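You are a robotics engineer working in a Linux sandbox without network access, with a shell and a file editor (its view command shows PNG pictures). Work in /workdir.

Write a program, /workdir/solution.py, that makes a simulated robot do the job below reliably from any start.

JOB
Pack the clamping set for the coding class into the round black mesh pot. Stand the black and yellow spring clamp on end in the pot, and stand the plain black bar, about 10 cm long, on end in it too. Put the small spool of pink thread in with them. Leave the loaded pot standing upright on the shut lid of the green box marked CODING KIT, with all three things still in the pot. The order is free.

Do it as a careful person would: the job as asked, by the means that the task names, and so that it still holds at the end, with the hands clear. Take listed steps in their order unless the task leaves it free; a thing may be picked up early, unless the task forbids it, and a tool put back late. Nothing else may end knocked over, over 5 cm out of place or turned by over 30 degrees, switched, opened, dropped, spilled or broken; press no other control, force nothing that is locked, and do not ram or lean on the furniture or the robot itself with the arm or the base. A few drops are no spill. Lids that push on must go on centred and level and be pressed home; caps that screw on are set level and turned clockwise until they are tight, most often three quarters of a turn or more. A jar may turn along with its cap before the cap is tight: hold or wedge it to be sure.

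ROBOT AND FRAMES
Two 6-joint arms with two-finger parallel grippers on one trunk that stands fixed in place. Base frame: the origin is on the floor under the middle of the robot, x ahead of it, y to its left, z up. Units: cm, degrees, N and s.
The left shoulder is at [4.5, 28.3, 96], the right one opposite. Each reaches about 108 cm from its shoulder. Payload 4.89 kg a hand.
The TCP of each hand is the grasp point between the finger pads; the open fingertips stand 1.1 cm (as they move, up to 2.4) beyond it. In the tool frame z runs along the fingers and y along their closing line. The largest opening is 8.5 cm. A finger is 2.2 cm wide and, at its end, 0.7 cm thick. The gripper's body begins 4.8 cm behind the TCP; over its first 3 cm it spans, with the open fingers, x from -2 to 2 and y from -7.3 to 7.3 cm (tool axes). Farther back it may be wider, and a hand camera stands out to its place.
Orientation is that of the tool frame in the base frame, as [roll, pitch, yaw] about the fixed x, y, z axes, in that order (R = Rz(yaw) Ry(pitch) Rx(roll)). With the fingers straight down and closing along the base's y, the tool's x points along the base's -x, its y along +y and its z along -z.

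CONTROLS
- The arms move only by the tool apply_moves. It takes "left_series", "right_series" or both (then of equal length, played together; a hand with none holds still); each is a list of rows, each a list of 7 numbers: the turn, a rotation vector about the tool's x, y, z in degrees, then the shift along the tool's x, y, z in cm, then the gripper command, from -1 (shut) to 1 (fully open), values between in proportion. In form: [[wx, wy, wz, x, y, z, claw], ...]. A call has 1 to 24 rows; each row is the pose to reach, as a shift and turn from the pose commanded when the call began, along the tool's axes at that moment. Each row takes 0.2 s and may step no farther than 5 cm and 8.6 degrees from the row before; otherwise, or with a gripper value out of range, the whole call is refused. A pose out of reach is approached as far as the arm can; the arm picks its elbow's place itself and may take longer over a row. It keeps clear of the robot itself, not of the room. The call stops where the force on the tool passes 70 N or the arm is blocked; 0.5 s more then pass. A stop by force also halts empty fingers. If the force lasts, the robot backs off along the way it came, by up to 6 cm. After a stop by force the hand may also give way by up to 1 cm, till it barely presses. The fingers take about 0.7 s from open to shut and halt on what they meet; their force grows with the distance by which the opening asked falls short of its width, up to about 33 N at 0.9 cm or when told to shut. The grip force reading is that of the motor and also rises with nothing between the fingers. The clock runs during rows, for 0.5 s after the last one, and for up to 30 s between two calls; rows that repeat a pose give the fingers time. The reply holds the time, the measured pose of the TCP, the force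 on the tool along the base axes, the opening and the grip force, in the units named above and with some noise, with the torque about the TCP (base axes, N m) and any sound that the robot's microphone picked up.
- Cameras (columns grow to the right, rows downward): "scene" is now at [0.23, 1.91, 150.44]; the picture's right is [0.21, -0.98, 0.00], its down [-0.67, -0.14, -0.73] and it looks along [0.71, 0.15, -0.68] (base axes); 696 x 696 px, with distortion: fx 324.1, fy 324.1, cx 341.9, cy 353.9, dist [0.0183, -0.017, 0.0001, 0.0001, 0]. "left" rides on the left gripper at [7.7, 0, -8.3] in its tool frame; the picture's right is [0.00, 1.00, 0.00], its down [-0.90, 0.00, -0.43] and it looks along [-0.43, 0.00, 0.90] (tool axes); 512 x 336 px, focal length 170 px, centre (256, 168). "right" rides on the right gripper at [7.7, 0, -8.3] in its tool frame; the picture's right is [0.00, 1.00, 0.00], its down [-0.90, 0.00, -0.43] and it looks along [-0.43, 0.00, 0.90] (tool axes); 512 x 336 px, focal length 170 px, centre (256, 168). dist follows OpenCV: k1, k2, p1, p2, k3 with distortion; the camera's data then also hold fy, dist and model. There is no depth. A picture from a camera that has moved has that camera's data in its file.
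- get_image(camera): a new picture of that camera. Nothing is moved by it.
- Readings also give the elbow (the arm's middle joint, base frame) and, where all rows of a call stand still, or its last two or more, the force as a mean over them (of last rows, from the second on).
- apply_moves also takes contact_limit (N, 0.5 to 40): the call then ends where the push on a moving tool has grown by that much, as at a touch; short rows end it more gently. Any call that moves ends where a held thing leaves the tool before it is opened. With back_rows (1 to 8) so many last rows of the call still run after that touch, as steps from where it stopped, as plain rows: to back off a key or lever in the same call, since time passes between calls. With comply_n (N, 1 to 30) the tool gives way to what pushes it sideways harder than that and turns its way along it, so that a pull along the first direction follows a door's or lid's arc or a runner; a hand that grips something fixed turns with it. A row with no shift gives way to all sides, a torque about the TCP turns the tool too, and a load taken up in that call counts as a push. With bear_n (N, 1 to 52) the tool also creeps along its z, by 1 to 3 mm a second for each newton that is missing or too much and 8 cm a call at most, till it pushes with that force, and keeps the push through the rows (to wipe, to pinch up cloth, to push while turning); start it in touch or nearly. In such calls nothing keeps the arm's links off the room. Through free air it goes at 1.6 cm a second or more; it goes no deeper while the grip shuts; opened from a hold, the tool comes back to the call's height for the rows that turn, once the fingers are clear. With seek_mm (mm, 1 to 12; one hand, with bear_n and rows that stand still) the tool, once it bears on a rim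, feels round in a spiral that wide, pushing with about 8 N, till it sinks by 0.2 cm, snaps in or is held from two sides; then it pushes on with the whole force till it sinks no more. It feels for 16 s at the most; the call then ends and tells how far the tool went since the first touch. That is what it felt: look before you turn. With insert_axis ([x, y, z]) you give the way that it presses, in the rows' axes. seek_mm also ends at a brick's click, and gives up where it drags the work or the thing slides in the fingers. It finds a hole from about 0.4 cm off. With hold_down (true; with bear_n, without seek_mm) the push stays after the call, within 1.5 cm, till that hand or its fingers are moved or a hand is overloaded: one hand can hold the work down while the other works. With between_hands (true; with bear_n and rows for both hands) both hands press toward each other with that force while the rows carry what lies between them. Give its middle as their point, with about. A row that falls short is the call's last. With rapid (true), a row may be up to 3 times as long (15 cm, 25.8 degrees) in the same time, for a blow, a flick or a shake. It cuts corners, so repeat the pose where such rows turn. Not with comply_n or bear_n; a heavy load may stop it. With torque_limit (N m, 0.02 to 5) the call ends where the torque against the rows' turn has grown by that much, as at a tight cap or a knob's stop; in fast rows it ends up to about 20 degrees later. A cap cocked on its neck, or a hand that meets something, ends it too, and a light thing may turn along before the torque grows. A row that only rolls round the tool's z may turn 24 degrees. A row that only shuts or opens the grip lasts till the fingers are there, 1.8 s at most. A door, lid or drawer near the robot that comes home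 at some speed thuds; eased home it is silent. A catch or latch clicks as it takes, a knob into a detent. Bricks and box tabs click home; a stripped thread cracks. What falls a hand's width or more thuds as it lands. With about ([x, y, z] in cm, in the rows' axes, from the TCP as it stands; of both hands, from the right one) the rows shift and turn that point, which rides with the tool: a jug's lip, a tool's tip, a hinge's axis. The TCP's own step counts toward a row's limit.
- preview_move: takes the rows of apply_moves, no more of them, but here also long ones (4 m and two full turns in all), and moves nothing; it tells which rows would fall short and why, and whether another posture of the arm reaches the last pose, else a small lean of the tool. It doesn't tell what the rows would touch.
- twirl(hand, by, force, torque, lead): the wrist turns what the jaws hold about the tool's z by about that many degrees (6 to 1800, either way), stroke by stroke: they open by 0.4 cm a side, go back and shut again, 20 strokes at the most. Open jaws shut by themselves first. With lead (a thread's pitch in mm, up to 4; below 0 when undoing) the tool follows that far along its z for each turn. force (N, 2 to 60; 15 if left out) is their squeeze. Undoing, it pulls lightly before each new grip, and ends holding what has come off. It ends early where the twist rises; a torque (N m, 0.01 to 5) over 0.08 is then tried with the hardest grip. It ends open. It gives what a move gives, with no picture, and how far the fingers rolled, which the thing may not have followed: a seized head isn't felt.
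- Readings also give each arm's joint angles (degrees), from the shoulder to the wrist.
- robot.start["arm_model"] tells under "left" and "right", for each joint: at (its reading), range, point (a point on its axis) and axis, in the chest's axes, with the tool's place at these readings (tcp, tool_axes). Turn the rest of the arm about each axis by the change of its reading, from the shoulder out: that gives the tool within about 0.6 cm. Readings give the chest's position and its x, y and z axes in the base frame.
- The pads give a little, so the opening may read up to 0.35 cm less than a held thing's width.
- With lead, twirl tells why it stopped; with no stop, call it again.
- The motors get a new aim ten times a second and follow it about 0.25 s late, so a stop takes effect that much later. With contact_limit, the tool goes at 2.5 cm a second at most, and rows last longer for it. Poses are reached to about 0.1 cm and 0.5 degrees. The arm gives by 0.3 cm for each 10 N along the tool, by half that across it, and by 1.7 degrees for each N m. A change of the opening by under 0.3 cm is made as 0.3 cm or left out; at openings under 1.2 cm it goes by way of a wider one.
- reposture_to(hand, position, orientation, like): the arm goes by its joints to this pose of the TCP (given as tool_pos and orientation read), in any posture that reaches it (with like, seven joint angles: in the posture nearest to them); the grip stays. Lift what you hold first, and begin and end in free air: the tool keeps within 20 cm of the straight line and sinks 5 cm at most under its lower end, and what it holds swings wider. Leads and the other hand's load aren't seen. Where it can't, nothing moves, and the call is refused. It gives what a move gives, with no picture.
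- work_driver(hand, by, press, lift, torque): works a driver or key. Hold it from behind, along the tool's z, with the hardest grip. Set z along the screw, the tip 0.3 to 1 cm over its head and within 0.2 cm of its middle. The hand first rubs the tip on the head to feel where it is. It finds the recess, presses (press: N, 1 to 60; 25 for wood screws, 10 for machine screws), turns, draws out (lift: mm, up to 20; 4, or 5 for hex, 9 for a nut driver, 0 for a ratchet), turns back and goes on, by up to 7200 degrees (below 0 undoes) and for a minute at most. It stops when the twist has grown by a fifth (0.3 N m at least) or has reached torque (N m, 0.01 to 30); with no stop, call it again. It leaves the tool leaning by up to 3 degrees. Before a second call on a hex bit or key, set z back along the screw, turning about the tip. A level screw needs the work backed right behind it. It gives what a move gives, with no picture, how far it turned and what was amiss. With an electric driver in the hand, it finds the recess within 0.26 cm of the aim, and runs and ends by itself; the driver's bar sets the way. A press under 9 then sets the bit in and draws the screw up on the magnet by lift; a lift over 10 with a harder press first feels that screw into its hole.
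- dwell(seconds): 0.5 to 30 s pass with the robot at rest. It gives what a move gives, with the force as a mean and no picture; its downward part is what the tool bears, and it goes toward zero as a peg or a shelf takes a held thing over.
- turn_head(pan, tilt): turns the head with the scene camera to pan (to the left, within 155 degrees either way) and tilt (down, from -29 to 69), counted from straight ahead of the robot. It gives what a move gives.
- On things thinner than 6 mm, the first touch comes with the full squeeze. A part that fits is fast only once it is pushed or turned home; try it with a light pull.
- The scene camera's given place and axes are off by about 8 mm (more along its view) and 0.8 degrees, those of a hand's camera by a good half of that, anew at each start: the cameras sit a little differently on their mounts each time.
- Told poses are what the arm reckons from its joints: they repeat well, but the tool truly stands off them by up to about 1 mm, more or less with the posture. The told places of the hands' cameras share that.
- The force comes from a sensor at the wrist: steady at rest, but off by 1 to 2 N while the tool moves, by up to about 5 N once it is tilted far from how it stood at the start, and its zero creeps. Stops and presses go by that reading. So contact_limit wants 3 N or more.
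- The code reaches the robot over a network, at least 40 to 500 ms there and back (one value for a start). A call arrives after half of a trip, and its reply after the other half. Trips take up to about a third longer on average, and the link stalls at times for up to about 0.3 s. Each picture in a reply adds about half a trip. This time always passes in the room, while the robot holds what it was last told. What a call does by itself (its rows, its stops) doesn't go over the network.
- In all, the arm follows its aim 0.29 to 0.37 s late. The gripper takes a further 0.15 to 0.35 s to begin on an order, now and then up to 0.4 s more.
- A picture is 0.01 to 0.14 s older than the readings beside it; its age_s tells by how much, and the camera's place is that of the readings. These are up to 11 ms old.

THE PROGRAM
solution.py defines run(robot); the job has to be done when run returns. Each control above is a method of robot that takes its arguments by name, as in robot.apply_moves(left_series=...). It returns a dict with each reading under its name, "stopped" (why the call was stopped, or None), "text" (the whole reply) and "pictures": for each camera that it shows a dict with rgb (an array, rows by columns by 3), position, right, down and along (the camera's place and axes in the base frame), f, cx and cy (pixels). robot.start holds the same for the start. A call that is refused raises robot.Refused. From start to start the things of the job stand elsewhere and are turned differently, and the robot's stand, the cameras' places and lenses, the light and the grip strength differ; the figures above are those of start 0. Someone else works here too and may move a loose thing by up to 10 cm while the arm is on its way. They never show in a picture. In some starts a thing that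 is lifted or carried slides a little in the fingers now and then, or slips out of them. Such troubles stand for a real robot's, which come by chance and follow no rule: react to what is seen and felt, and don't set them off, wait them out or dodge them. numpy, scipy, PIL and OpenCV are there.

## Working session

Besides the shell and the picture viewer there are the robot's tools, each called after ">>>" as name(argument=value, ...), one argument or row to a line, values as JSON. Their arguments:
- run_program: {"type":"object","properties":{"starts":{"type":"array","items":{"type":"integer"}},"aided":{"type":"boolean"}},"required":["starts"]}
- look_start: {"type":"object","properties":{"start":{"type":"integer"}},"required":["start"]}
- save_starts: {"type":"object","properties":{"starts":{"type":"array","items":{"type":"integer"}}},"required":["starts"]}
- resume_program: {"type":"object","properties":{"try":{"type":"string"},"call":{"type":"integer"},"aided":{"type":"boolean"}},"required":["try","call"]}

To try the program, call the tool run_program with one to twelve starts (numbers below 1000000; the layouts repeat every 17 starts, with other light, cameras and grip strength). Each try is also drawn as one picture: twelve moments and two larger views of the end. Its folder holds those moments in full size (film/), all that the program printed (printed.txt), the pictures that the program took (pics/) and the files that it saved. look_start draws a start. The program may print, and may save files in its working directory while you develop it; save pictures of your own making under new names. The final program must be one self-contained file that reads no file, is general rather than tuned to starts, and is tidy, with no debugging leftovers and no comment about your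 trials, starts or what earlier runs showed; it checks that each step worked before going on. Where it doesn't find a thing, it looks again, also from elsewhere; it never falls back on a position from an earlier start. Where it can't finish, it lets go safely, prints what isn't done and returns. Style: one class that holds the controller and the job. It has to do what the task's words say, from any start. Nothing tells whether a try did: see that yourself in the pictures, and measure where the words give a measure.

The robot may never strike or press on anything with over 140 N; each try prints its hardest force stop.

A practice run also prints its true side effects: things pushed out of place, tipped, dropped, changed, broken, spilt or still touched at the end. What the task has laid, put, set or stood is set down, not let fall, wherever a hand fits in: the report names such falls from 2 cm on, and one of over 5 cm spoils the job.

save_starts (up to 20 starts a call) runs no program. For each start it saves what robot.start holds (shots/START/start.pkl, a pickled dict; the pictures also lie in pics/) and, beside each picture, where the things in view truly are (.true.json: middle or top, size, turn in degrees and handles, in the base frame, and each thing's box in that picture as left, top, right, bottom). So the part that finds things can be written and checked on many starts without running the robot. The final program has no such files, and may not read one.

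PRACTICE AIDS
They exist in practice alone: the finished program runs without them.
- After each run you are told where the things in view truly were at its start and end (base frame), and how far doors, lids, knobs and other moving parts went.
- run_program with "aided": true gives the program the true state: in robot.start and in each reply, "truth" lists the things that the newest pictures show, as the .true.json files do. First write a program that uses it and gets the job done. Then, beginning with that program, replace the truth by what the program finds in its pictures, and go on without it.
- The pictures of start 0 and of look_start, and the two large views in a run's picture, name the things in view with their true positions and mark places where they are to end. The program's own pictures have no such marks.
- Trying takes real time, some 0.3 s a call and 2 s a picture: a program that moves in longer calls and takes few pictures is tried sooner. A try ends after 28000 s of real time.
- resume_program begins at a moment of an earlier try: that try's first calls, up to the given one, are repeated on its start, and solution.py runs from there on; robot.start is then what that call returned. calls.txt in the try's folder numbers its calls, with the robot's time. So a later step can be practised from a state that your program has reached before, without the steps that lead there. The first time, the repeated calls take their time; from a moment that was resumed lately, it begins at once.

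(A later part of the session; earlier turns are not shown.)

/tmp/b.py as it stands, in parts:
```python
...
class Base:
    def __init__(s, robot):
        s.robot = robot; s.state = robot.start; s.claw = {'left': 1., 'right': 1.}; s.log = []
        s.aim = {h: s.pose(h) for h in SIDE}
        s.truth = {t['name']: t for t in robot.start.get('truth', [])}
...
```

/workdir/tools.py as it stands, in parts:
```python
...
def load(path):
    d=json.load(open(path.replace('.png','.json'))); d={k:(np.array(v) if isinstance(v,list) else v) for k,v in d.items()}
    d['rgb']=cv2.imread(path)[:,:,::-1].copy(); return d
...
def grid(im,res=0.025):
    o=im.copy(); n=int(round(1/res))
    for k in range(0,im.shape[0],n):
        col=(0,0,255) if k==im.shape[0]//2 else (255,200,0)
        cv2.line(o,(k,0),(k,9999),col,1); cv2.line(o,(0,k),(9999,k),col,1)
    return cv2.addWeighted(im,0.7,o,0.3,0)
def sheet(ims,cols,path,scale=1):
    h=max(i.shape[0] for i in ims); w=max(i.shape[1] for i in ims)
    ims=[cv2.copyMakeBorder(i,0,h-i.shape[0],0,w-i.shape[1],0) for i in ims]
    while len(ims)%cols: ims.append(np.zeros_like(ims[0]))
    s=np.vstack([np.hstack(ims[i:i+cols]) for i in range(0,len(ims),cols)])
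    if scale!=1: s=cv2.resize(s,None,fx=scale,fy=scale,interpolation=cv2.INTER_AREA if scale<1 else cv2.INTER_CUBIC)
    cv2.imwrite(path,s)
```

>>> run_program(
  starts=[18,19,21,23,24,26,29,32],
  aided=true,
)

```text
start 18: the program ran to its end; ended at 43 s after 32 calls; force stops 0; side effects: none; picture: runs/007_start18/film.png
truly, at the start (base frame, cm): thread spool middle [52.0, -18.7, 83.6], turned -100.0 degrees; pen pot middle [69.4, -3.4, 86.4], turned 159.0 degrees; spring clamp middle [59.9, 44.8, 82.7], turned -74.0 degrees; black spacer bar middle [65.5, -20.0, 82.4], turned -149.0 degrees; kit box middle [92.0, 1.3, 103.4], turned -91.0 degrees
truly, at the end (base frame, cm): thread spool middle [52.0, -18.7, 83.6], turned -100.0 degrees; pen pot middle [69.4, -3.4, 86.4], turned 159.0 degrees; spring clamp middle [59.9, 44.8, 82.7], turned -74.0 degrees; black spacer bar middle [65.5, -20.0, 82.4], turned -149.0 degrees; kit box middle [92.0, 1.3, 103.4], turned -91.0 degrees; spray bottle trigger middle [84.0, 17.7, 104.0], turned to -0.0 degrees (shut 0.0, open 20.0)
truly, parts that move: spray bottle trigger turns from 0 (shut) to 20 (open) degrees: -0 at the start, -0 to -0 on the way, -0 at the end

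start 19: the program ran to its end; ended at 35 s after 32 calls; force stops 0; side effects: none; picture: runs/007_start19/film.png
truly, at the start (base frame, cm): thread spool middle [72.5, 15.7, 83.6], turned 120.0 degrees; pen pot middle [66.8, 3.2, 86.4], turned -1.0 degrees; spring clamp middle [62.8, 49.6, 82.7], turned -129.0 degrees; black spacer bar middle [65.7, -8.3, 82.4], turned 15.0 degrees; kit box middle [97.0, 6.3, 103.4], turned -91.0 degrees
truly, at the end (base frame, cm): thread spool middle [72.5, 15.7, 83.6], turned 120.0 degrees; pen pot middle [66.8, 3.2, 86.4], turned -1.0 degrees; spring clamp middle [62.8, 49.6, 82.7], turned -129.0 degrees; black spacer bar middle [65.7, -8.3, 82.4], turned 15.0 degrees; kit box middle [97.0, 6.3, 103.4], turned -91.0 degrees

start 21: the program ran to its end; ended at 42 s after 32 calls; force stops 0; side effects: none; picture: runs/007_start21/film.png
truly, at the start (base frame, cm): thread spool middle [64.4, -8.7, 83.6], turned -145.0 degrees; pen pot middle [54.2, 17.1, 86.4], turned -94.0 degrees; spring clamp middle [58.3, 65.2, 82.7], turned 57.0 degrees; black spacer bar middle [69.4, 13.6, 82.4], turned -119.0 degrees; kit box middle [92.0, 11.3, 103.4], turned -91.0 degrees
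truly, at the end (base frame, cm): thread spool middle [64.4, -8.7, 83.6], turned -145.0 degrees; pen pot middle [54.2, 17.1, 86.4], turned -94.0 degrees; spring clamp middle [58.3, 65.2, 82.7], turned 57.0 degrees; black spacer bar middle [69.4, 13.6, 82.4], turned -119.0 degrees; kit box middle [92.0, 11.3, 103.4], turned -91.0 degrees
truly, parts that move: spray bottle trigger turns from 0 (shut) to 20 (open) degrees: -0 at the start, -0 to -0 on the way, -0 at the end

start 23: the program ran to its end; ended at 38 s after 32 calls; force stops 0; side effects: none; picture: runs/007_start23/film.png
truly, at the start (base frame, cm): thread spool middle [58.1, 10.4, 83.6], turned -81.0 degrees; pen pot middle [72.0, 5.5, 86.4], turned 160.0 degrees; spring clamp middle [72.5, 28.3, 82.7], turned -168.0 degrees; black spacer bar middle [55.0, -26.3, 82.4], turned 2.0 degrees; kit box middle [97.0, 6.3, 103.4], turned -91.0 degrees
truly, at the end (base frame, cm): thread spool middle [58.1, 10.4, 83.6], turned -81.0 degrees; pen pot middle [72.0, 5.5, 86.4], turned 160.0 degrees; spring clamp middle [72.5, 28.3, 82.7], turned -168.0 degrees; black spacer bar middle [55.0, -26.3, 82.4], turned 2.0 degrees; kit box middle [97.0, 6.3, 103.4], turned -91.0 degrees

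start 24: the program ran to its end; ended at 36 s after 32 calls; force stops 0; side effects: none; picture: runs/007_start24/film.png
truly, at the start (base frame, cm): thread spool middle [51.0, 12.4, 83.6], turned -101.0 degrees; pen pot middle [63.4, 12.1, 86.4], turned -82.0 degrees; spring clamp middle [71.6, 28.0, 82.7], turned 72.0 degrees; black spacer bar middle [54.8, 3.3, 82.4], turned 7.0 degrees; kit box middle [92.0, 6.3, 103.4], turned -91.0 degrees
truly, at the end (base frame, cm): thread spool middle [51.0, 12.4, 83.6], turned -101.0 degrees; pen pot middle [63.4, 12.1, 86.4], turned -82.0 degrees; spring clamp middle [71.6, 28.0, 82.7], turned 72.0 degrees; black spacer bar middle [54.8, 3.3, 82.4], turned 7.0 degrees; kit box middle [92.0, 6.3, 103.4], turned -91.0 degrees; spray bottle trigger middle [84.0, 22.7, 104.0], turned to -0.0 degrees (shut 0.0, open 20.0)
truly, parts that move: spray bottle trigger turns from 0 (shut) to 20 (open) degrees: -0 at the start, -0 to -0 on the way, -0 at the end

start 26: the program ran to its end; ended at 46 s after 32 calls; force stops 0; side effects: none; picture: runs/007_start26/film.png
truly, at the start (base frame, cm): thread spool middle [47.5, -24.5, 83.6], turned -24.0 degrees; pen pot middle [50.0, 7.7, 86.4], turned -157.0 degrees; spring clamp middle [48.7, 40.7, 82.7], turned 42.0 degrees; black spacer bar middle [60.5, -5.2, 82.4], turned 133.0 degrees; kit box middle [87.0, 11.3, 103.4], turned -91.0 degrees; spray bottle trigger middle [79.0, 27.7, 104.0], turned to -0.0 degrees (shut 0.0, open 20.0)
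truly, at the end (base frame, cm): thread spool middle [47.5, -24.5, 83.6], turned -24.0 degrees; pen pot middle [50.0, 7.7, 86.4], turned -157.0 degrees; spring clamp middle [48.7, 40.7, 82.7], turned 42.0 degrees; black spacer bar middle [60.5, -5.2, 82.4], turned 133.0 degrees; kit box middle [87.0, 11.3, 103.4], turned -91.0 degrees; spray bottle trigger middle [79.0, 27.7, 104.0], turned to -0.0 degrees (shut 0.0, open 20.0); science class set lid middle [85.1, 8.5, 100.3], turned to -0.0 degrees (shut 0.0, open 130.0); coding kit lid middle [87.0, 11.3, 106.6], turned to -0.0 degrees (shut 0.0, open 130.0)
truly, parts that move: spray bottle trigger turns from 0 (shut) to 20 (open) degrees: -0 at the start, -0 to -0 on the way, -0 at the end; science class set lid turns from 0 (shut) to 130 (open) degrees: -0 at the start, -0 to -0 on the way, -0 at the end; coding kit lid turns from 0 (shut) to 130 (open) degrees: -0 at the start, -0 to -0 on the way, -0 at the end

start 29: the program ran to its end; ended at 48 s after 32 calls; force stops 0; side effects: none; picture: runs/007_start29/film.png
truly, at the start (base frame, cm): thread spool middle [72.9, -2.1, 83.6], turned 133.0 degrees; pen pot middle [58.0, -6.3, 86.4], turned 145.0 degrees; spring clamp middle [58.6, 14.6, 82.7], turned 39.0 degrees; black spacer bar middle [77.4, -18.2, 82.4], turned -158.0 degrees; kit box middle [97.0, 1.3, 103.4], turned -91.0 degrees
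truly, at the end (base frame, cm): thread spool middle [72.9, -2.1, 83.6], turned 133.0 degrees; pen pot middle [58.0, -6.3, 86.4], turned 145.0 degrees; spring clamp middle [58.6, 14.6, 82.7], turned 39.0 degrees; black spacer bar middle [77.4, -18.2, 82.4], turned -158.0 degrees; kit box middle [97.0, 1.3, 103.4], turned -91.0 degrees

start 32: the program ran to its end; ended at 40 s after 32 calls; force stops 0; side effects: none; picture: runs/007_start32/film.png
truly, at the start (base frame, cm): thread spool middle [75.6, 9.6, 83.6], turned 40.0 degrees; pen pot middle [73.5, -5.1, 86.4], turned 175.0 degrees; spring clamp middle [68.1, 23.4, 82.7], turned -9.0 degrees; black spacer bar middle [56.9, -4.7, 82.4], turned -99.0 degrees; kit box middle [97.0, 6.3, 103.4], turned -91.0 degrees
truly, at the end (base frame, cm): thread spool middle [75.6, 9.6, 83.6], turned 40.0 degrees; pen pot middle [73.5, -5.1, 86.4], turned 175.0 degrees; spring clamp middle [68.1, 23.4, 82.7], turned -9.0 degrees; black spacer bar middle [56.9, -4.7, 82.4], turned -99.0 degrees; kit box middle [97.0, 6.3, 103.4], turned -91.0 degrees
```

```bash
cd /workdir; python3 -c "
from tools import *
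import glob
ims=[];ims2=[]
for d in sorted(glob.glob('runs/007_*')):
    L=pickle.load(open(d+'/log.pkl','rb'))
    for h in ('left','right'):
        V=[r['pictures'][c] for t,c,r in L if t=='A' and c==h]
        m=np.max([v['rgb'] for v in V],0)[:,:,::-1]
        ims.append(cv2.resize(m[190:290,146:366],None,fx=2,fy=2,interpolation=cv2.INTER_CUBIC))
    if len(ims2)<3: ims2.append(cv2.resize(L[6][2]['pictures']['left']['rgb'][:,:,::-1],(586,385)))
    r=L[3][2]; R=Rot.from_euler('xyz',r['left_orientation'],degrees=True).as_matrix(); print(np.round(R.T@(r['pictures']['left']['position']-r['left_tool_pos']),2),end=' ')
    r=L[10][2]; R=Rot.from_euler('xyz',r['left_orientation'],degrees=True).as_matrix(); print(np.round(R.T@(r['pictures']['left']['position']-r['left_tool_pos']),2),np.round(R.T@r['pictures']['left']['along'],4))
sheet(ims,4,'v/a.png'); sheet(ims2,3,'v/b.png'); cv2.imwrite('v/a.png',np.vstack([cv2.imread('v/a.png')[:,:1758],cv2.imread('v/b.png')]))
"
```

```text
Traceback (most recent call last):
  File "<string>", line 12, in <module>
    r=L[3][2]; R=Rot.from_euler('xyz',r['left_orientation'],degrees=True).as_matrix(); print(np.round(R.T@(r['pictures']['left']['position']-r['left_tool_pos']),2),end=' ')
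                                      ~^^^^^^^^^^^^^^^^^^^^
KeyError: 'left_orientation'
```

View /workdir/v/a.png

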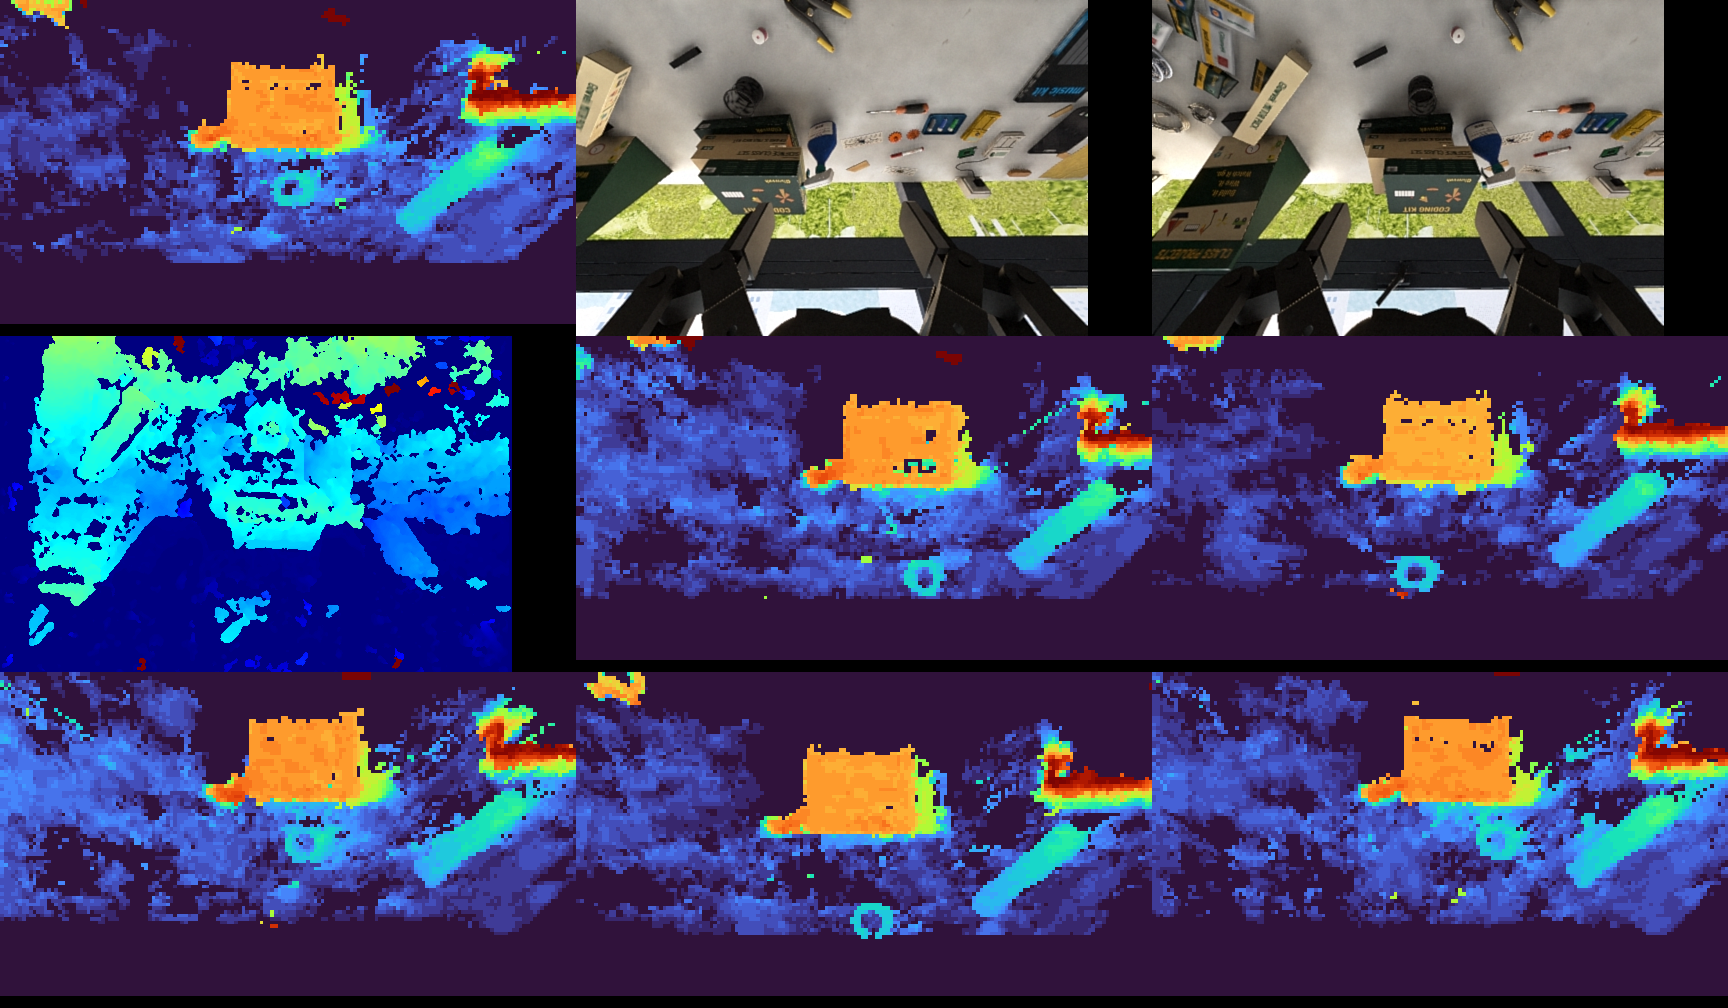

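```bash
cd /workdir; python3 -c "
from tools import *
import glob
L=pickle.load(open('runs/007_start18/log.pkl','rb')); print(list(L[3][2].keys())); print(L[3][2]['text'][:300])
L=pickle.load(open('runs/005_start0/log.pkl','rb')); print(list(L[3][2].keys()))
"
```

```text
['stopped', 'text', 'taken', 'truth', 'pictures']
taken
['stopped', 'text', 'taken', 'truth', 'pictures']
```

```bash
cd /workdir; python3 -c "
from tools import *
import glob
ims=[];ims2=[]
for d in sorted(glob.glob('runs/007_*')):
    L=pickle.load(open(d+'/log.pkl','rb'))
    for h in ('left','right'):
        V=[r['pictures'][c] for t,c,r in L if t=='A' and c==h]
        m=np.max([v['rgb'] for v in V],0)[:,:,::-1]
        ims.append(cv2.resize(m[190:290,146:366],None,fx=2,fy=2,interpolation=cv2.INTER_CUBIC))
    if len(ims2)<3: ims2.append(cv2.resize(L[6][2]['pictures']['left']['rgb'][:,:,::-1],(586,385)))
sheet(ims,4,'v/a.png'); sheet(ims2,3,'v/b.png'); cv2.imwrite('v/a.png',np.vstack([cv2.imread('v/a.png')[:,:1758],cv2.imread('v/b.png')]))
"
```

```text
(no output)
```

View /workdir/v/a.png

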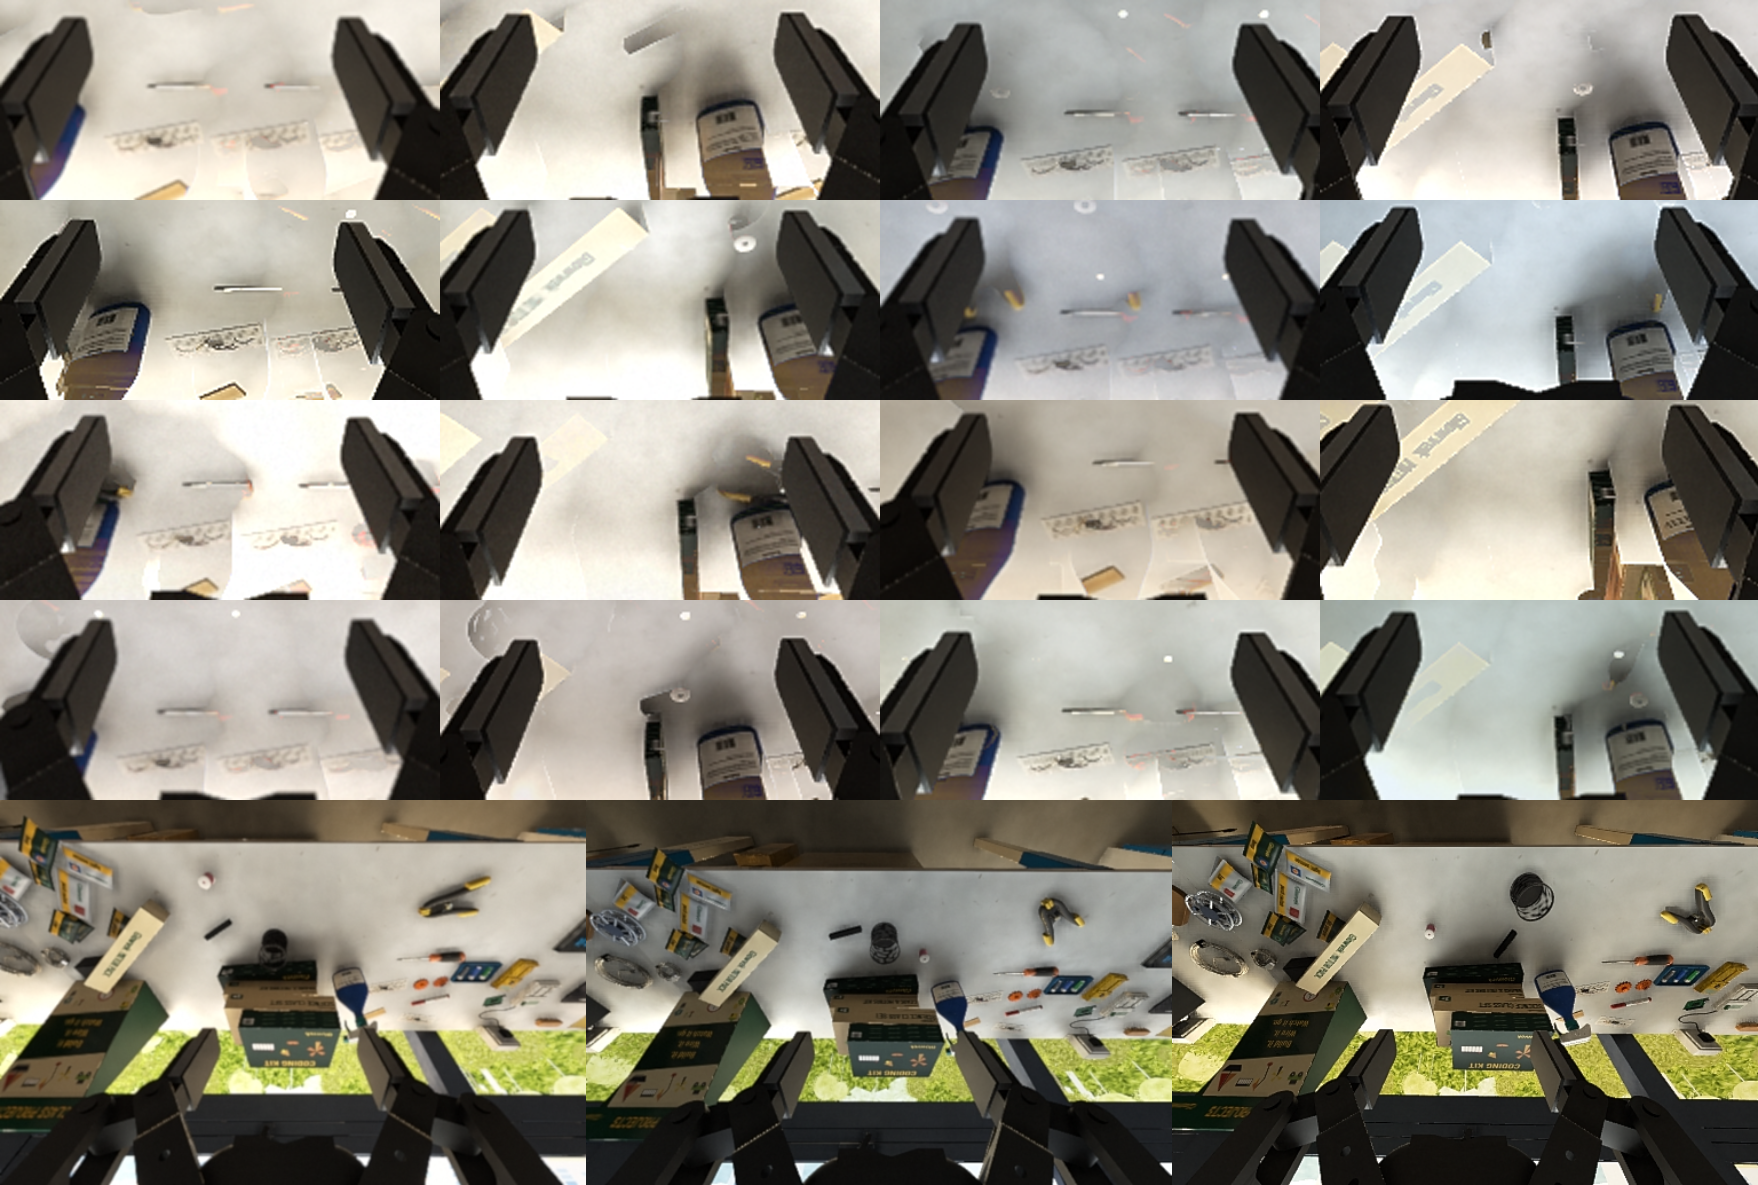

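```bash
cd /workdir; mkdir -p src; cat > src/a_head.py <<'EOF'
"""Pack a spool, a bar and a spring clamp into a mesh pot, and stand the pot on the kit box.

Lengths are in cm and angles in degrees. Poses are 4 x 4 matrices in the base frame.
Each thing's own frame has its origin at its foot and its z up along it as it stands; a hand
that stands it somewhere comes from its -x side. A thing that lies has that side up.
"""
import itertools

import cv2
import numpy as np
from scipy import ndimage
from scipy.spatial.transform import Rotation

SIDE = {'left': 1, 'right': -1}
UP = np.array([0., 0., 1.])

BENCH = 81.5                          # height of the bench top
MAP_CORNER = np.array([10., -70.])    # the map of the bench, in cells of 1 cm
MAP_SHAPE = (110, 170)

POT_RADIUS, POT_HEIGHT, POT_BORE, POT_FLOOR = 4.0, 9.8, 3.7, 0.4
LENGTH = {'spool': 4.3, 'bar': 10.0, 'clamp': 15.2, 'pot': POT_HEIGHT}
HALF_DEPTH = {'spool': 1.4, 'bar': 0.9, 'clamp': 1.2, 'pot': POT_RADIUS}
FINGERTIP = 2.4                       # beyond the TCP, with the jaws on a slim thing


def frame(position=(0, 0, 0), **turns):
    """A pose at position, turned about its own axes in the order given."""
    pose = np.eye(4)
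    for axis, angle in turns.items():
        i, j = {'x': (1, 2), 'y': (2, 0), 'z': (0, 1)}[axis]
        cos, sin = np.cos(np.radians(angle)), np.sin(np.radians(angle))
        pose[:3, [i, j]] = pose[:3, [i, j]] @ [[cos, -sin], [sin, cos]]
    pose[:3, 3] = position
    return pose


def tool(position, heading=0., tilt=0.):
    """The fingers point down, swung toward heading by tilt, with the camera behind them."""
    return frame(position, z=heading, y=180 - tilt)


def shifted(pose, offset):
    return frame(offset) @ pose


def placed(pose, points):
    return np.asarray(points) @ pose[:3, :3].T + pose[:3, 3]


def toward(heading):
    return np.array([np.cos(np.radians(heading)), np.sin(np.radians(heading)), 0.])


def bearing(vector):
    return np.degrees(np.arctan2(vector[1], vector[0]))


def ring(radius, *heights, count=32):
    return np.array([radius * toward(a) + z * UP for z in heights for a in np.arange(count) * 360 / count])


def lattice(xs, ys, zs):
    return np.array(list(itertools.product(xs, ys, zs)), float)


def sleeve(side):
    """The yellow sleeve on one of the clamp's handles."""
    sections = ((10.85, 1.15, 3.15, 3.85), (14.3, 1.1, 3.75, 4.5), (14.9, 0.8, 3.85, 4.55), (15.2, 0.35, 4.0, 4.5))
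    return np.vstack([lattice((-half, half), (side * inner, side * outer), (z,)) for z, half, inner, outer in sections])


# The convex parts by whose outlines a thing is measured, each with the tone that marks it.
OUTLINES = {
    'spool': [('pink', ring(1.25, 0.35, 3.95)), ('light', ring(1.4, 4.0, 4.3)), ('dark', ring(0.3, 4.3, count=12))],
    'bar': [('dark', lattice((-0.9, 0.9), (-0.8, 0.8), (0, 10)))],
    'clamp': [('yellow', lattice((-1.1, 1.1), (-0.8, 0.8), (0, 2.15))), ('yellow', sleeve(1)), ('yellow', sleeve(-1))],
    'pot': [('dark', ring(POT_RADIUS, 9.3, 9.75)), ('dark', ring(3.93, 0.05, 1.1))],
    'pads': [('dark', lattice((-1.1, 1.1), (4.25 * side, 4.97 * side), (-2.65, 1.1))) for side in (1, -1)],
}


class GiveUp(Exception):
    """The job cannot be taken any further."""


class PotPacker:
EOF
cat > src/d_vision.py <<'EOF'

    # ------------------------------------------------------------------ pictures

    def look(self, hand):
        """A new picture of the hand's camera, with its place corrected and its tones sorted out."""
        return self.prepare(hand, self.robot.get_image(camera=hand)['pictures'][hand])

    def prepare(self, hand, picture):
        axes = np.array([picture['right'], picture['down'], picture['along']])
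        view = {'axes': axes, 'position': picture['position'] + self.mount_error[hand] @ axes,
                'f': picture['f'], 'centre': np.array([picture['cx'], picture['cy']]) - 0.5, 'rgb': picture['rgb']}
        rgb = cv2.GaussianBlur(picture['rgb'].astype(np.float32), (0, 0), 0.6) * self.white_gain[hand]
        red, green, blue = cv2.split(rgb)
        grey = (red + green + blue) / 3
        view['light'] = np.minimum(grey / np.float32(np.percentile(grey[:200], 80) + 1), 1.5)
        view['dark'] = 1 - np.minimum(view['light'], 1)
        view['yellow'] = np.clip((np.minimum(green, 3 * red - 2.2 * green) - blue) / (red + 20) * 4 - 0.7, 0, 1)
        view['pink'] = np.clip(np.minimum(red - green, 5 * (blue - green) + 0.1 * red) / (red + 20) * 3 - 0.15, 0, 1)
        return view

    @staticmethod
    def project(view, points):
        local = (points - view['position']) @ view['axes'].T
        return (view['centre'] + view['f'] * local[..., :2] / np.maximum(local[..., 2:], 0.1)).astype(np.float32)

    @staticmethod
    def sample(image, pixels):
        return cv2.remap(image, pixels.astype(np.float32), None, cv2.INTER_LINEAR, borderMode=cv2.BORDER_REPLICATE)

    def outline(self, view, corners, spacing=3.):
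        """Points in space along the outline of a convex part, and their outward normals in the picture."""
        pixels = self.project(view, corners)
        hull = cv2.convexHull(pixels, returnPoints=False)[:, 0]
        sides = np.roll(pixels[hull], -1, 0) - pixels[hull]
        lengths = np.linalg.norm(sides, axis=1) + 1e-6
        count = int(np.clip(lengths.sum() / spacing, 6, 70))
        along = np.interp((np.arange(count) + 0.5) / count * lengths.sum(),
                          np.r_[0, np.cumsum(lengths)], np.arange(len(hull) + 1))
        side, share = along.astype(int), (along % 1)[:, None]
        points = corners[hull[side]] * (1 - share) + corners[np.roll(hull, -1)[side]] * share
        return points, sides[side][:, ::-1] * [1, -1] / lengths[side, None]

    def contrast(self, view, tone, points, normals, reach):
        """By how much the tone is stronger just inside the outline than just outside it."""
        pixels = self.project(view, points)
        return self.sample(view[tone], pixels - reach * normals) - self.sample(view[tone], pixels + reach * normals)

    def fit(self, view, name, pose, pivot, spread):
        """Move a thing's pose till its outlines lie on the picture's edges.

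        The pose may shift and turn in the axes of pivot; spread tells how far that is to be expected
        (three shifts, three turns). Returns the pose and each part's share of outline that was found.
        """
        spread = np.array(spread, float)
        random = np.random.default_rng(0)
        held = np.linalg.inv(pivot) @ pose
        best, scatter = np.zeros(6), np.eye(6)

        def pivots(draws):
            moves = np.tile(np.eye(4), (len(draws), 1, 1))
            moves[:, :3, :3] = Rotation.from_rotvec(draws[:, 3:] * spread[3:], degrees=True).as_matrix()
            moves[:, :3, 3] = draws[:, :3] * spread[:3]
            return pivot @ moves

        def scores(draws, reach):
            now, tried = pivots(best[None])[0], pivots(draws)
            for tone, corners in OUTLINES[name]:
                points, normals = self.outline(view, placed(now @ held, corners))
                points = placed(np.linalg.inv(now), points) @ tried[:, :3, :3].transpose(0, 2, 1) + tried[:, None, :3, 3]
                yield self.contrast(view, tone, points, normals, reach)

        for reach, count in ((4, 3000), (3, 1000), (2, 600), (2, 600), (1.5, 600), (1.5, 600), (1.2, 600), (1.2, 600)):
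            draws = best + random.standard_normal((count, 6)) @ scatter
            draws[0] = best
            merit = np.hstack(list(scores(draws, reach))).mean(1) - 0.002 * (draws ** 2).sum(1)
            elite = draws[np.argsort(-merit)[:25]]
            best = elite[0]
            scatter = 1.3 * np.linalg.cholesky((elite - best).T @ (elite - best) / 25 + 1e-5 * np.eye(6)).T
        found = [float((part > 0.15).mean()) for part in scores(best[None], 2)]
        return pivots(best[None])[0] @ held, found

    def calibrate(self, hand, pictures, pose):
        """Take the camera's colour cast from the bench, and its true place from the open fingertips.

        The last of the pictures was taken with the tool at pose.
        """
        pixels = np.vstack([p['rgb'][70:200].reshape(-1, 3) for p in pictures]).astype(np.float32)
        grey = pixels.mean(1)
        bench = np.median(pixels[(grey > np.percentile(grey, 45)) & (grey < np.percentile(grey, 90))], axis=0)
        self.white_gain[hand] = bench.mean() / bench
        self.mount_error[hand] = np.zeros(3)
        view = self.prepare(hand, dict(pictures[-1], rgb=np.max([p['rgb'] for p in pictures], axis=0)))
        seen, found = self.fit(view, 'pads', pose, pose, (0.5, 0.5, 0.5, 0, 0, 0))
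        self.mount_error[hand] = view['axes'] @ (pose[:3, 3] - seen[:3, 3])
        return min(found) > 0.3

    # ------------------------------------------------------------------ the bench as a whole

    def plan_view(self, views, tone, height, cell=0.5):
        """The tone on a level plane as most of the views see it, on the map's grid."""
        xs, ys = np.meshgrid(*(c + np.arange(0, n, cell) for c, n in zip(MAP_CORNER, MAP_SHAPE)), indexing='ij')
        layers = []
        for view in views:
            pixels = self.project(view, np.dstack([xs, ys, np.full_like(xs, height)]))
            seen = (np.abs(pixels[..., 0] - 255.5) < 255) & (pixels[..., 1] > 0) & self.clear_of_hand(pixels)
            layers.append(np.where(seen, self.sample(view[tone], pixels), np.inf))
        layers = np.sort(layers, axis=0)
        count = np.isfinite(layers).sum(0)[None]
        middle = (np.take_along_axis(layers, (count - 1) // 2, 0) + np.take_along_axis(layers, count // 2 % len(views), 0)) / 2
        return np.where(count[0] > 0, middle[0], 0).astype(np.float32)

    @staticmethod
    def clear_of_hand(pixels):
        """Whether the open gripper leaves these pixels of its own camera free."""
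        aside = np.abs(pixels[..., 0] - 255.5)
        return pixels[..., 1] < np.interp(aside, [0, 40, 50, 90, 130, 256], [280, 280, 190, 190, 240, 265])

    def search(self, name, views):
        """The likeliest pose of a thing on the bench, and how well the views bear it out (0 to 1)."""
        planes = {}

        def tone(kind, height, points, yaw=0):
            if (kind, height) not in planes:
                planes[kind, height] = np.pad(self.plan_view(views, kind, BENCH + height), 24, mode='edge')
            plane = planes[kind, height]
            cells = np.rint(placed(frame(z=yaw), points)[:, :2] * 2).astype(int) + 24
            return np.mean([plane[i:i + plane.shape[0] - 48, j:j + plane.shape[1] - 48] for i, j in cells], axis=0)

        def spool(_):
            return 1.5 * (tone('pink', 1.6, ring(0.5, 0, count=4)) - 3 * tone('pink', 1.6, ring(4, 0, count=12)))

        def pot(_):
            def step(height, inside, outside):
                sectors = [tone('dark', height, a) - tone('dark', height, b) for a, b in
                           zip(np.split(ring(inside, 0), 4), np.split(ring(outside, 0), 4))]
                return np.mean(np.sort(sectors, axis=0)[:3], axis=0)
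            return 2 * np.minimum(step(0.6, 3.2, 5.2), step(9.6, 3.8, 5.0) * 1.5) * tone('dark', 0.6, ring(2, 0, count=8))

        def bar(yaw):
            body = [tone('dark', 1.3, lattice(xs, [0], [0]), yaw) for xs in ((-4, -3), (-1.5, 0, 1.5), (3, 4))]
            around = [tone('dark', 1.3, lattice(xs, ys, [0]), yaw) for xs, ys in
                      (((-4, -2, 0, 2, 4), [2.2]), ((-4, -2, 0, 2, 4), [-2.2]), ([6.3], (-1, 0, 1)), ([-6.3], (-1, 0, 1)))]
            return 1.5 * (np.min(body, axis=0) - np.mean(np.sort(around, axis=0)[2:], axis=0)) * np.min(body, axis=0)

        def clamp(yaw):
            tips = [tone('yellow', 1.8, lattice(xs, [y], [0]), yaw) for xs, y in
                    (((-7, -6.2), 0), ((4.3, 5.4, 6.5), 4.05), ((4.3, 5.4, 6.5), -4.05))]
            arms = lattice((-3.5, -1.5, 0.5, 2), (-2.1, 2.1), [0])
            gap = lattice((4.5, 6, 7.5), (-1, 1), [0])
            shade = np.clip(4 * (tone('dark', 1.8, arms, yaw) - tone('dark', 1.8, gap, yaw)), 0, 1)
            return (np.min(tips, axis=0) - 2 * tone('yellow', 1.8, np.vstack([arms, gap]), yaw)) * shade

        score, yaws = {'spool': (spool, [0]), 'pot': (pot, [0]),
                       'bar': (bar, range(0, 180, 6)), 'clamp': (clamp, range(0, 360, 5))}[name]
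        maps = np.array([score(yaw) for yaw in yaws])
        turn, i, j = np.unravel_index(np.argmax(maps), maps.shape)
        middle = np.r_[MAP_CORNER + [i / 2, j / 2], BENCH]
        self.maps = maps
        pose = frame(middle) if len(yaws) == 1 else self.lying(name, middle, yaws[turn])
        return pose, float(maps[turn, i, j])

    @staticmethod
    def lying(name, middle, yaw):
        """The pose of a thing that lies on the bench with its top end toward yaw."""
        return frame([*middle[:2], BENCH + HALF_DEPTH[name]], z=yaw, y=90) @ frame([0, 0, -LENGTH[name] / 2])

    def stereo_heights(self, views):
        """Heights over the bench, from a row of views that the camera took going sideways."""
        matcher = cv2.StereoSGBM_create(0, 96, 5, P1=200, P2=800, disp12MaxDiff=1, preFilterCap=31, uniquenessRatio=12,
                                        speckleWindowSize=60, speckleRange=1, mode=cv2.STEREO_SGBM_MODE_HH)
        votes = np.zeros((*MAP_SHAPE, 50), int)
        for first, second in zip(views[1:], views):
            base = second['position'] - first['position']
            axes = Rotation.align_vectors([[1, 0, 0], [0, 0, 1]], [base, first['axes'][2]], [np.inf, 1])[0].as_matrix()
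            lens = np.array([[first['f'], 0, first['centre'][0]], [0, first['f'], first['centre'][1]], [0, 0, 1]])
            pair = []
            for view in (first, second):
                image = (255 * (cv2.GaussianBlur(view['rgb'], (0, 0), 0.7) / 255) ** 0.6).astype(np.uint8)
                image = cv2.warpPerspective(image, lens @ axes @ view['axes'].T @ np.linalg.inv(lens), image.shape[1::-1])
                pair.append(cv2.copyMakeBorder(image, 0, 0, 96, 0, cv2.BORDER_REPLICATE))
            disparity = matcher.compute(*pair)[:, 96:] / 16
            bare = cv2.erode((first['dark'] < 0.45).astype(np.uint8), np.ones((3, 3))) > 0
            bare &= np.ptp(first['rgb'] * self.white_gain['left'], axis=2) < 0.13 * first['rgb'].max(2)
            rows, columns = np.nonzero((disparity > 12) & ~bare)
            shift = disparity[rows, columns]
            valid = (columns > shift + 2) & self.clear_of_hand(np.c_[columns, rows]) \
                & self.clear_of_hand(np.c_[columns - shift, rows])
            rays = np.c_[columns, rows, np.ones_like(rows)] @ np.linalg.inv(lens).T @ axes
            points = first['position'] + rays * (first['f'] * np.linalg.norm(base) / shift)[:, None]
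            cells = np.rint(points - [*MAP_CORNER, BENCH]).astype(int)
            hit = np.zeros(votes.shape, bool)
            hit[tuple(cells[valid & ((cells >= 0) & (cells < votes.shape)).all(1)].T)] = True
            votes += ndimage.maximum_filter(hit, (1, 1, 3))
        heights = ((votes >= 2) * (np.arange(50) - 0.5)).max(2)
        return ndimage.grey_opening(ndimage.grey_closing(heights, (2, 2)), (2, 2))
EOF
cat > t_vis.py <<'EOF'
import glob, sys, time
from tools import *
exec(open('src/a_head.py').read()+"    def __init__(self): self.mount_error={h:np.zeros(3) for h in SIDE}; self.white_gain={h:np.ones(3,np.float32) for h in SIDE}\n"+open('src/d_vision.py').read())
NAMES={'spool':'thread spool','pot':'pen pot','bar':'black spacer bar','clamp':'spring clamp'}
def toolpose(p):
    M=np.array([[0,1,0],[-0.9026,0,-0.4305],[-0.4305,0,0.9026]]); R=np.array([p['right'],p['down'],p['along']]).T@M
    T=np.eye(4); T[:3,:3]=R; T[:3,3]=p['position']-R@[7.7,0,-8.35]; return T
def truepose(n,t):
    if n in('spool','pot'): return frame([*t['centre'][:2],t['foot_top_z'][0]])
    if n=='bar': return PotPacker.lying(n,t['centre'],t['yaw']+90)
    return PotPacker.lying(n,placed(frame(t['centre'],z=t['yaw']),[0,-1.95,0]),t['yaw']+180)
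def overlay(j,v,name,pose,sc=3,half=70):
    im=cv2.resize((255*(v['rgb'][:,:,::-1]/255.)**.7).astype(np.uint8),None,fx=sc,fy=sc,interpolation=cv2.INTER_CUBIC); allp=[]
    for tone,c in OUTLINES[name]:
        P,N=j.outline(v,placed(pose,c)); p=j.project(v,P); allp.append(p)
        for q in p: cv2.circle(im,tuple(int(a) for a in (q+.5)*sc),1,(0,0,255) if tone!='pink' else (0,255,0),-1)
    m=(np.vstack(allp).min(0)+np.vstack(allp).max(0))/2
    return cv2.getRectSubPix(im,(int(2*half*sc),int(2*half*sc)),tuple(float(a) for a in m*sc))
if __name__=='__main__':
  out=[]
  for d in sorted(glob.glob('runs/007_*')):
    L=pickle.load(open(d+'/log.pkl','rb')); j=PotPacker(); T={}
    for t,c,r in L: T.update({x['name']:x for x in r['truth']})
    for h in SIDE:
        P=[r['pictures'][c] for t,c,r in L if t=='A' and c==h]
        t0=time.time(); ok=j.calibrate(h,P,toolpose(P[-1])); print(h,ok,np.round(j.mount_error[h],2),end=' ')
    V=[j.prepare(c,r['pictures'][c]) for t,c,r in L]; print()
    for n in NAMES:
        t0=time.time(); p,s=j.search(n,V); tp=truepose(n,T[NAMES[n]]); mid=[0,0,LENGTH[n]/2]
        m=j.maps.max(0); i,k=np.unravel_index(m.argmax(),m.shape); m[max(i-16,0):i+16,max(k-16,0):k+16]=0
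        print('   ',n,np.round(placed(p,mid)-placed(tp,mid),1)[:2],round(np.degrees(np.arccos(np.clip(p[:3,2]@tp[:3,2],-1,1)))),'score %.2f next %.2f'%(s,m.max()),end='')
    print(' %.1f'%(time.time()-t0))
    H=j.stereo_heights(V[:9])
    out.append(cv2.resize(cv2.applyColorMap(np.clip(H[:25:-1,::-1]*7,0,255).astype(np.uint8),cv2.COLORMAP_TURBO),None,fx=3,fy=3,interpolation=0))
  out.append(cv2.resize(cv2.cvtColor((np.clip(j.plan_view(V,'dark',82.5),0,1)*255).astype(np.uint8)[:50:-1,::-1],8),None,fx=1.5,fy=1.5))
  sheet(out,3,'v/a.png')
EOF
python3 t_vis.py
```

```text
left True [0.28 0.24 0.18] right True [0.16 0.32 0.04] 
    spool [0.  0.7] 0 score 1.40 next 0.18    pot [-27.9  97.4] 0 score 0.26 next 0.24    bar [-0.5  1. ] 179 score 0.82 next 0.41    clamp [-0.  -0.3] 4 score 0.67 next 0.15 0.8
left True [-0.3   0.15  0.52] right True [-0.13  0.29  0.53] 
    spool [0.  0.3] 0 score 1.09 next 0.98    pot [0.2 0.3] 0 score 0.39 next 0.24    bar [ 0.3 -0.2] 3 score 0.88 next 0.46    clamp [0.2 0.2] 1 score 0.40 next 0.18 0.8
left True [ 0.13  0.16 -0.06] right True [0.1  0.53 0.28] 
    spool [0.1 1.2] 0 score 1.29 next 0.07    pot [0.3 0.4] 0 score 0.74 next 0.29    bar [ 42.6 -35.6] 125 score 0.42 next 0.38    clamp [1.1 0.4] 2 score 0.64 next 0.20 0.9
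left True [-0.13  0.23  0.24] right True [ 0.02  0.52 -0.12] 
    spool [  6.9 -61.4] 0 score 1.06 next 0.89    pot [ 7.5 53.5] 0 score 0.21 next 0.17    bar [0.  0.3] 2 score 0.76 next 0.48    clamp [0.4 0.3] 2 score 0.30 next 0.19 0.7
left False [-0.12  0.12 -0.06] right True [-0.13 -0.4   0.3 ] 
    spool [-0.5  0.1] 0 score 0.22 next 0.11    pot [-0.9  0.4] 0 score 0.41 next 0.28    bar [-0.3  0.2] 1 score 0.82 next 0.53    clamp [-0.5 -0.4] 2 score 0.47 next 0.20 0.8
left True [-0.32  0.37  0.1 ] right True [0.24 0.78 1.25] 
    spool [0.5 0.5] 0 score 1.41 next 0.17    pot [ 0.5 -0.2] 0 score 0.84 next 0.30    bar [0.  0.2] 179 score 0.67 next 0.50    clamp [ 0.5 -0.8] 2 score 0.80 next 0.21 0.8
left True [-0.39 -0.04 -0.33] right True [ 0.08 -0.53 -0.15] 
    spool [0.6 0.6] 0 score 1.05 next 0.90    pot [0.5 0.8] 0 score 0.57 next 0.25    bar [0.6 0.7] 178 score 0.52 next 0.35    clamp [ 0.7 -0.1] 4 score 0.48 next 0.12 0.7
left True [-0.11 -0.05  0.89] right True [0.01 0.39 0.03] 
    spool [-1.1  0.4] 0 score 1.27 next 1.00    pot [-1.5  0.6] 0 score 0.27 next 0.25    bar [-0.4  0.2] 177 score 0.83 next 0.50    clamp [-1.3  0. ] 1 score 0.47 next 0.19 0.8
```

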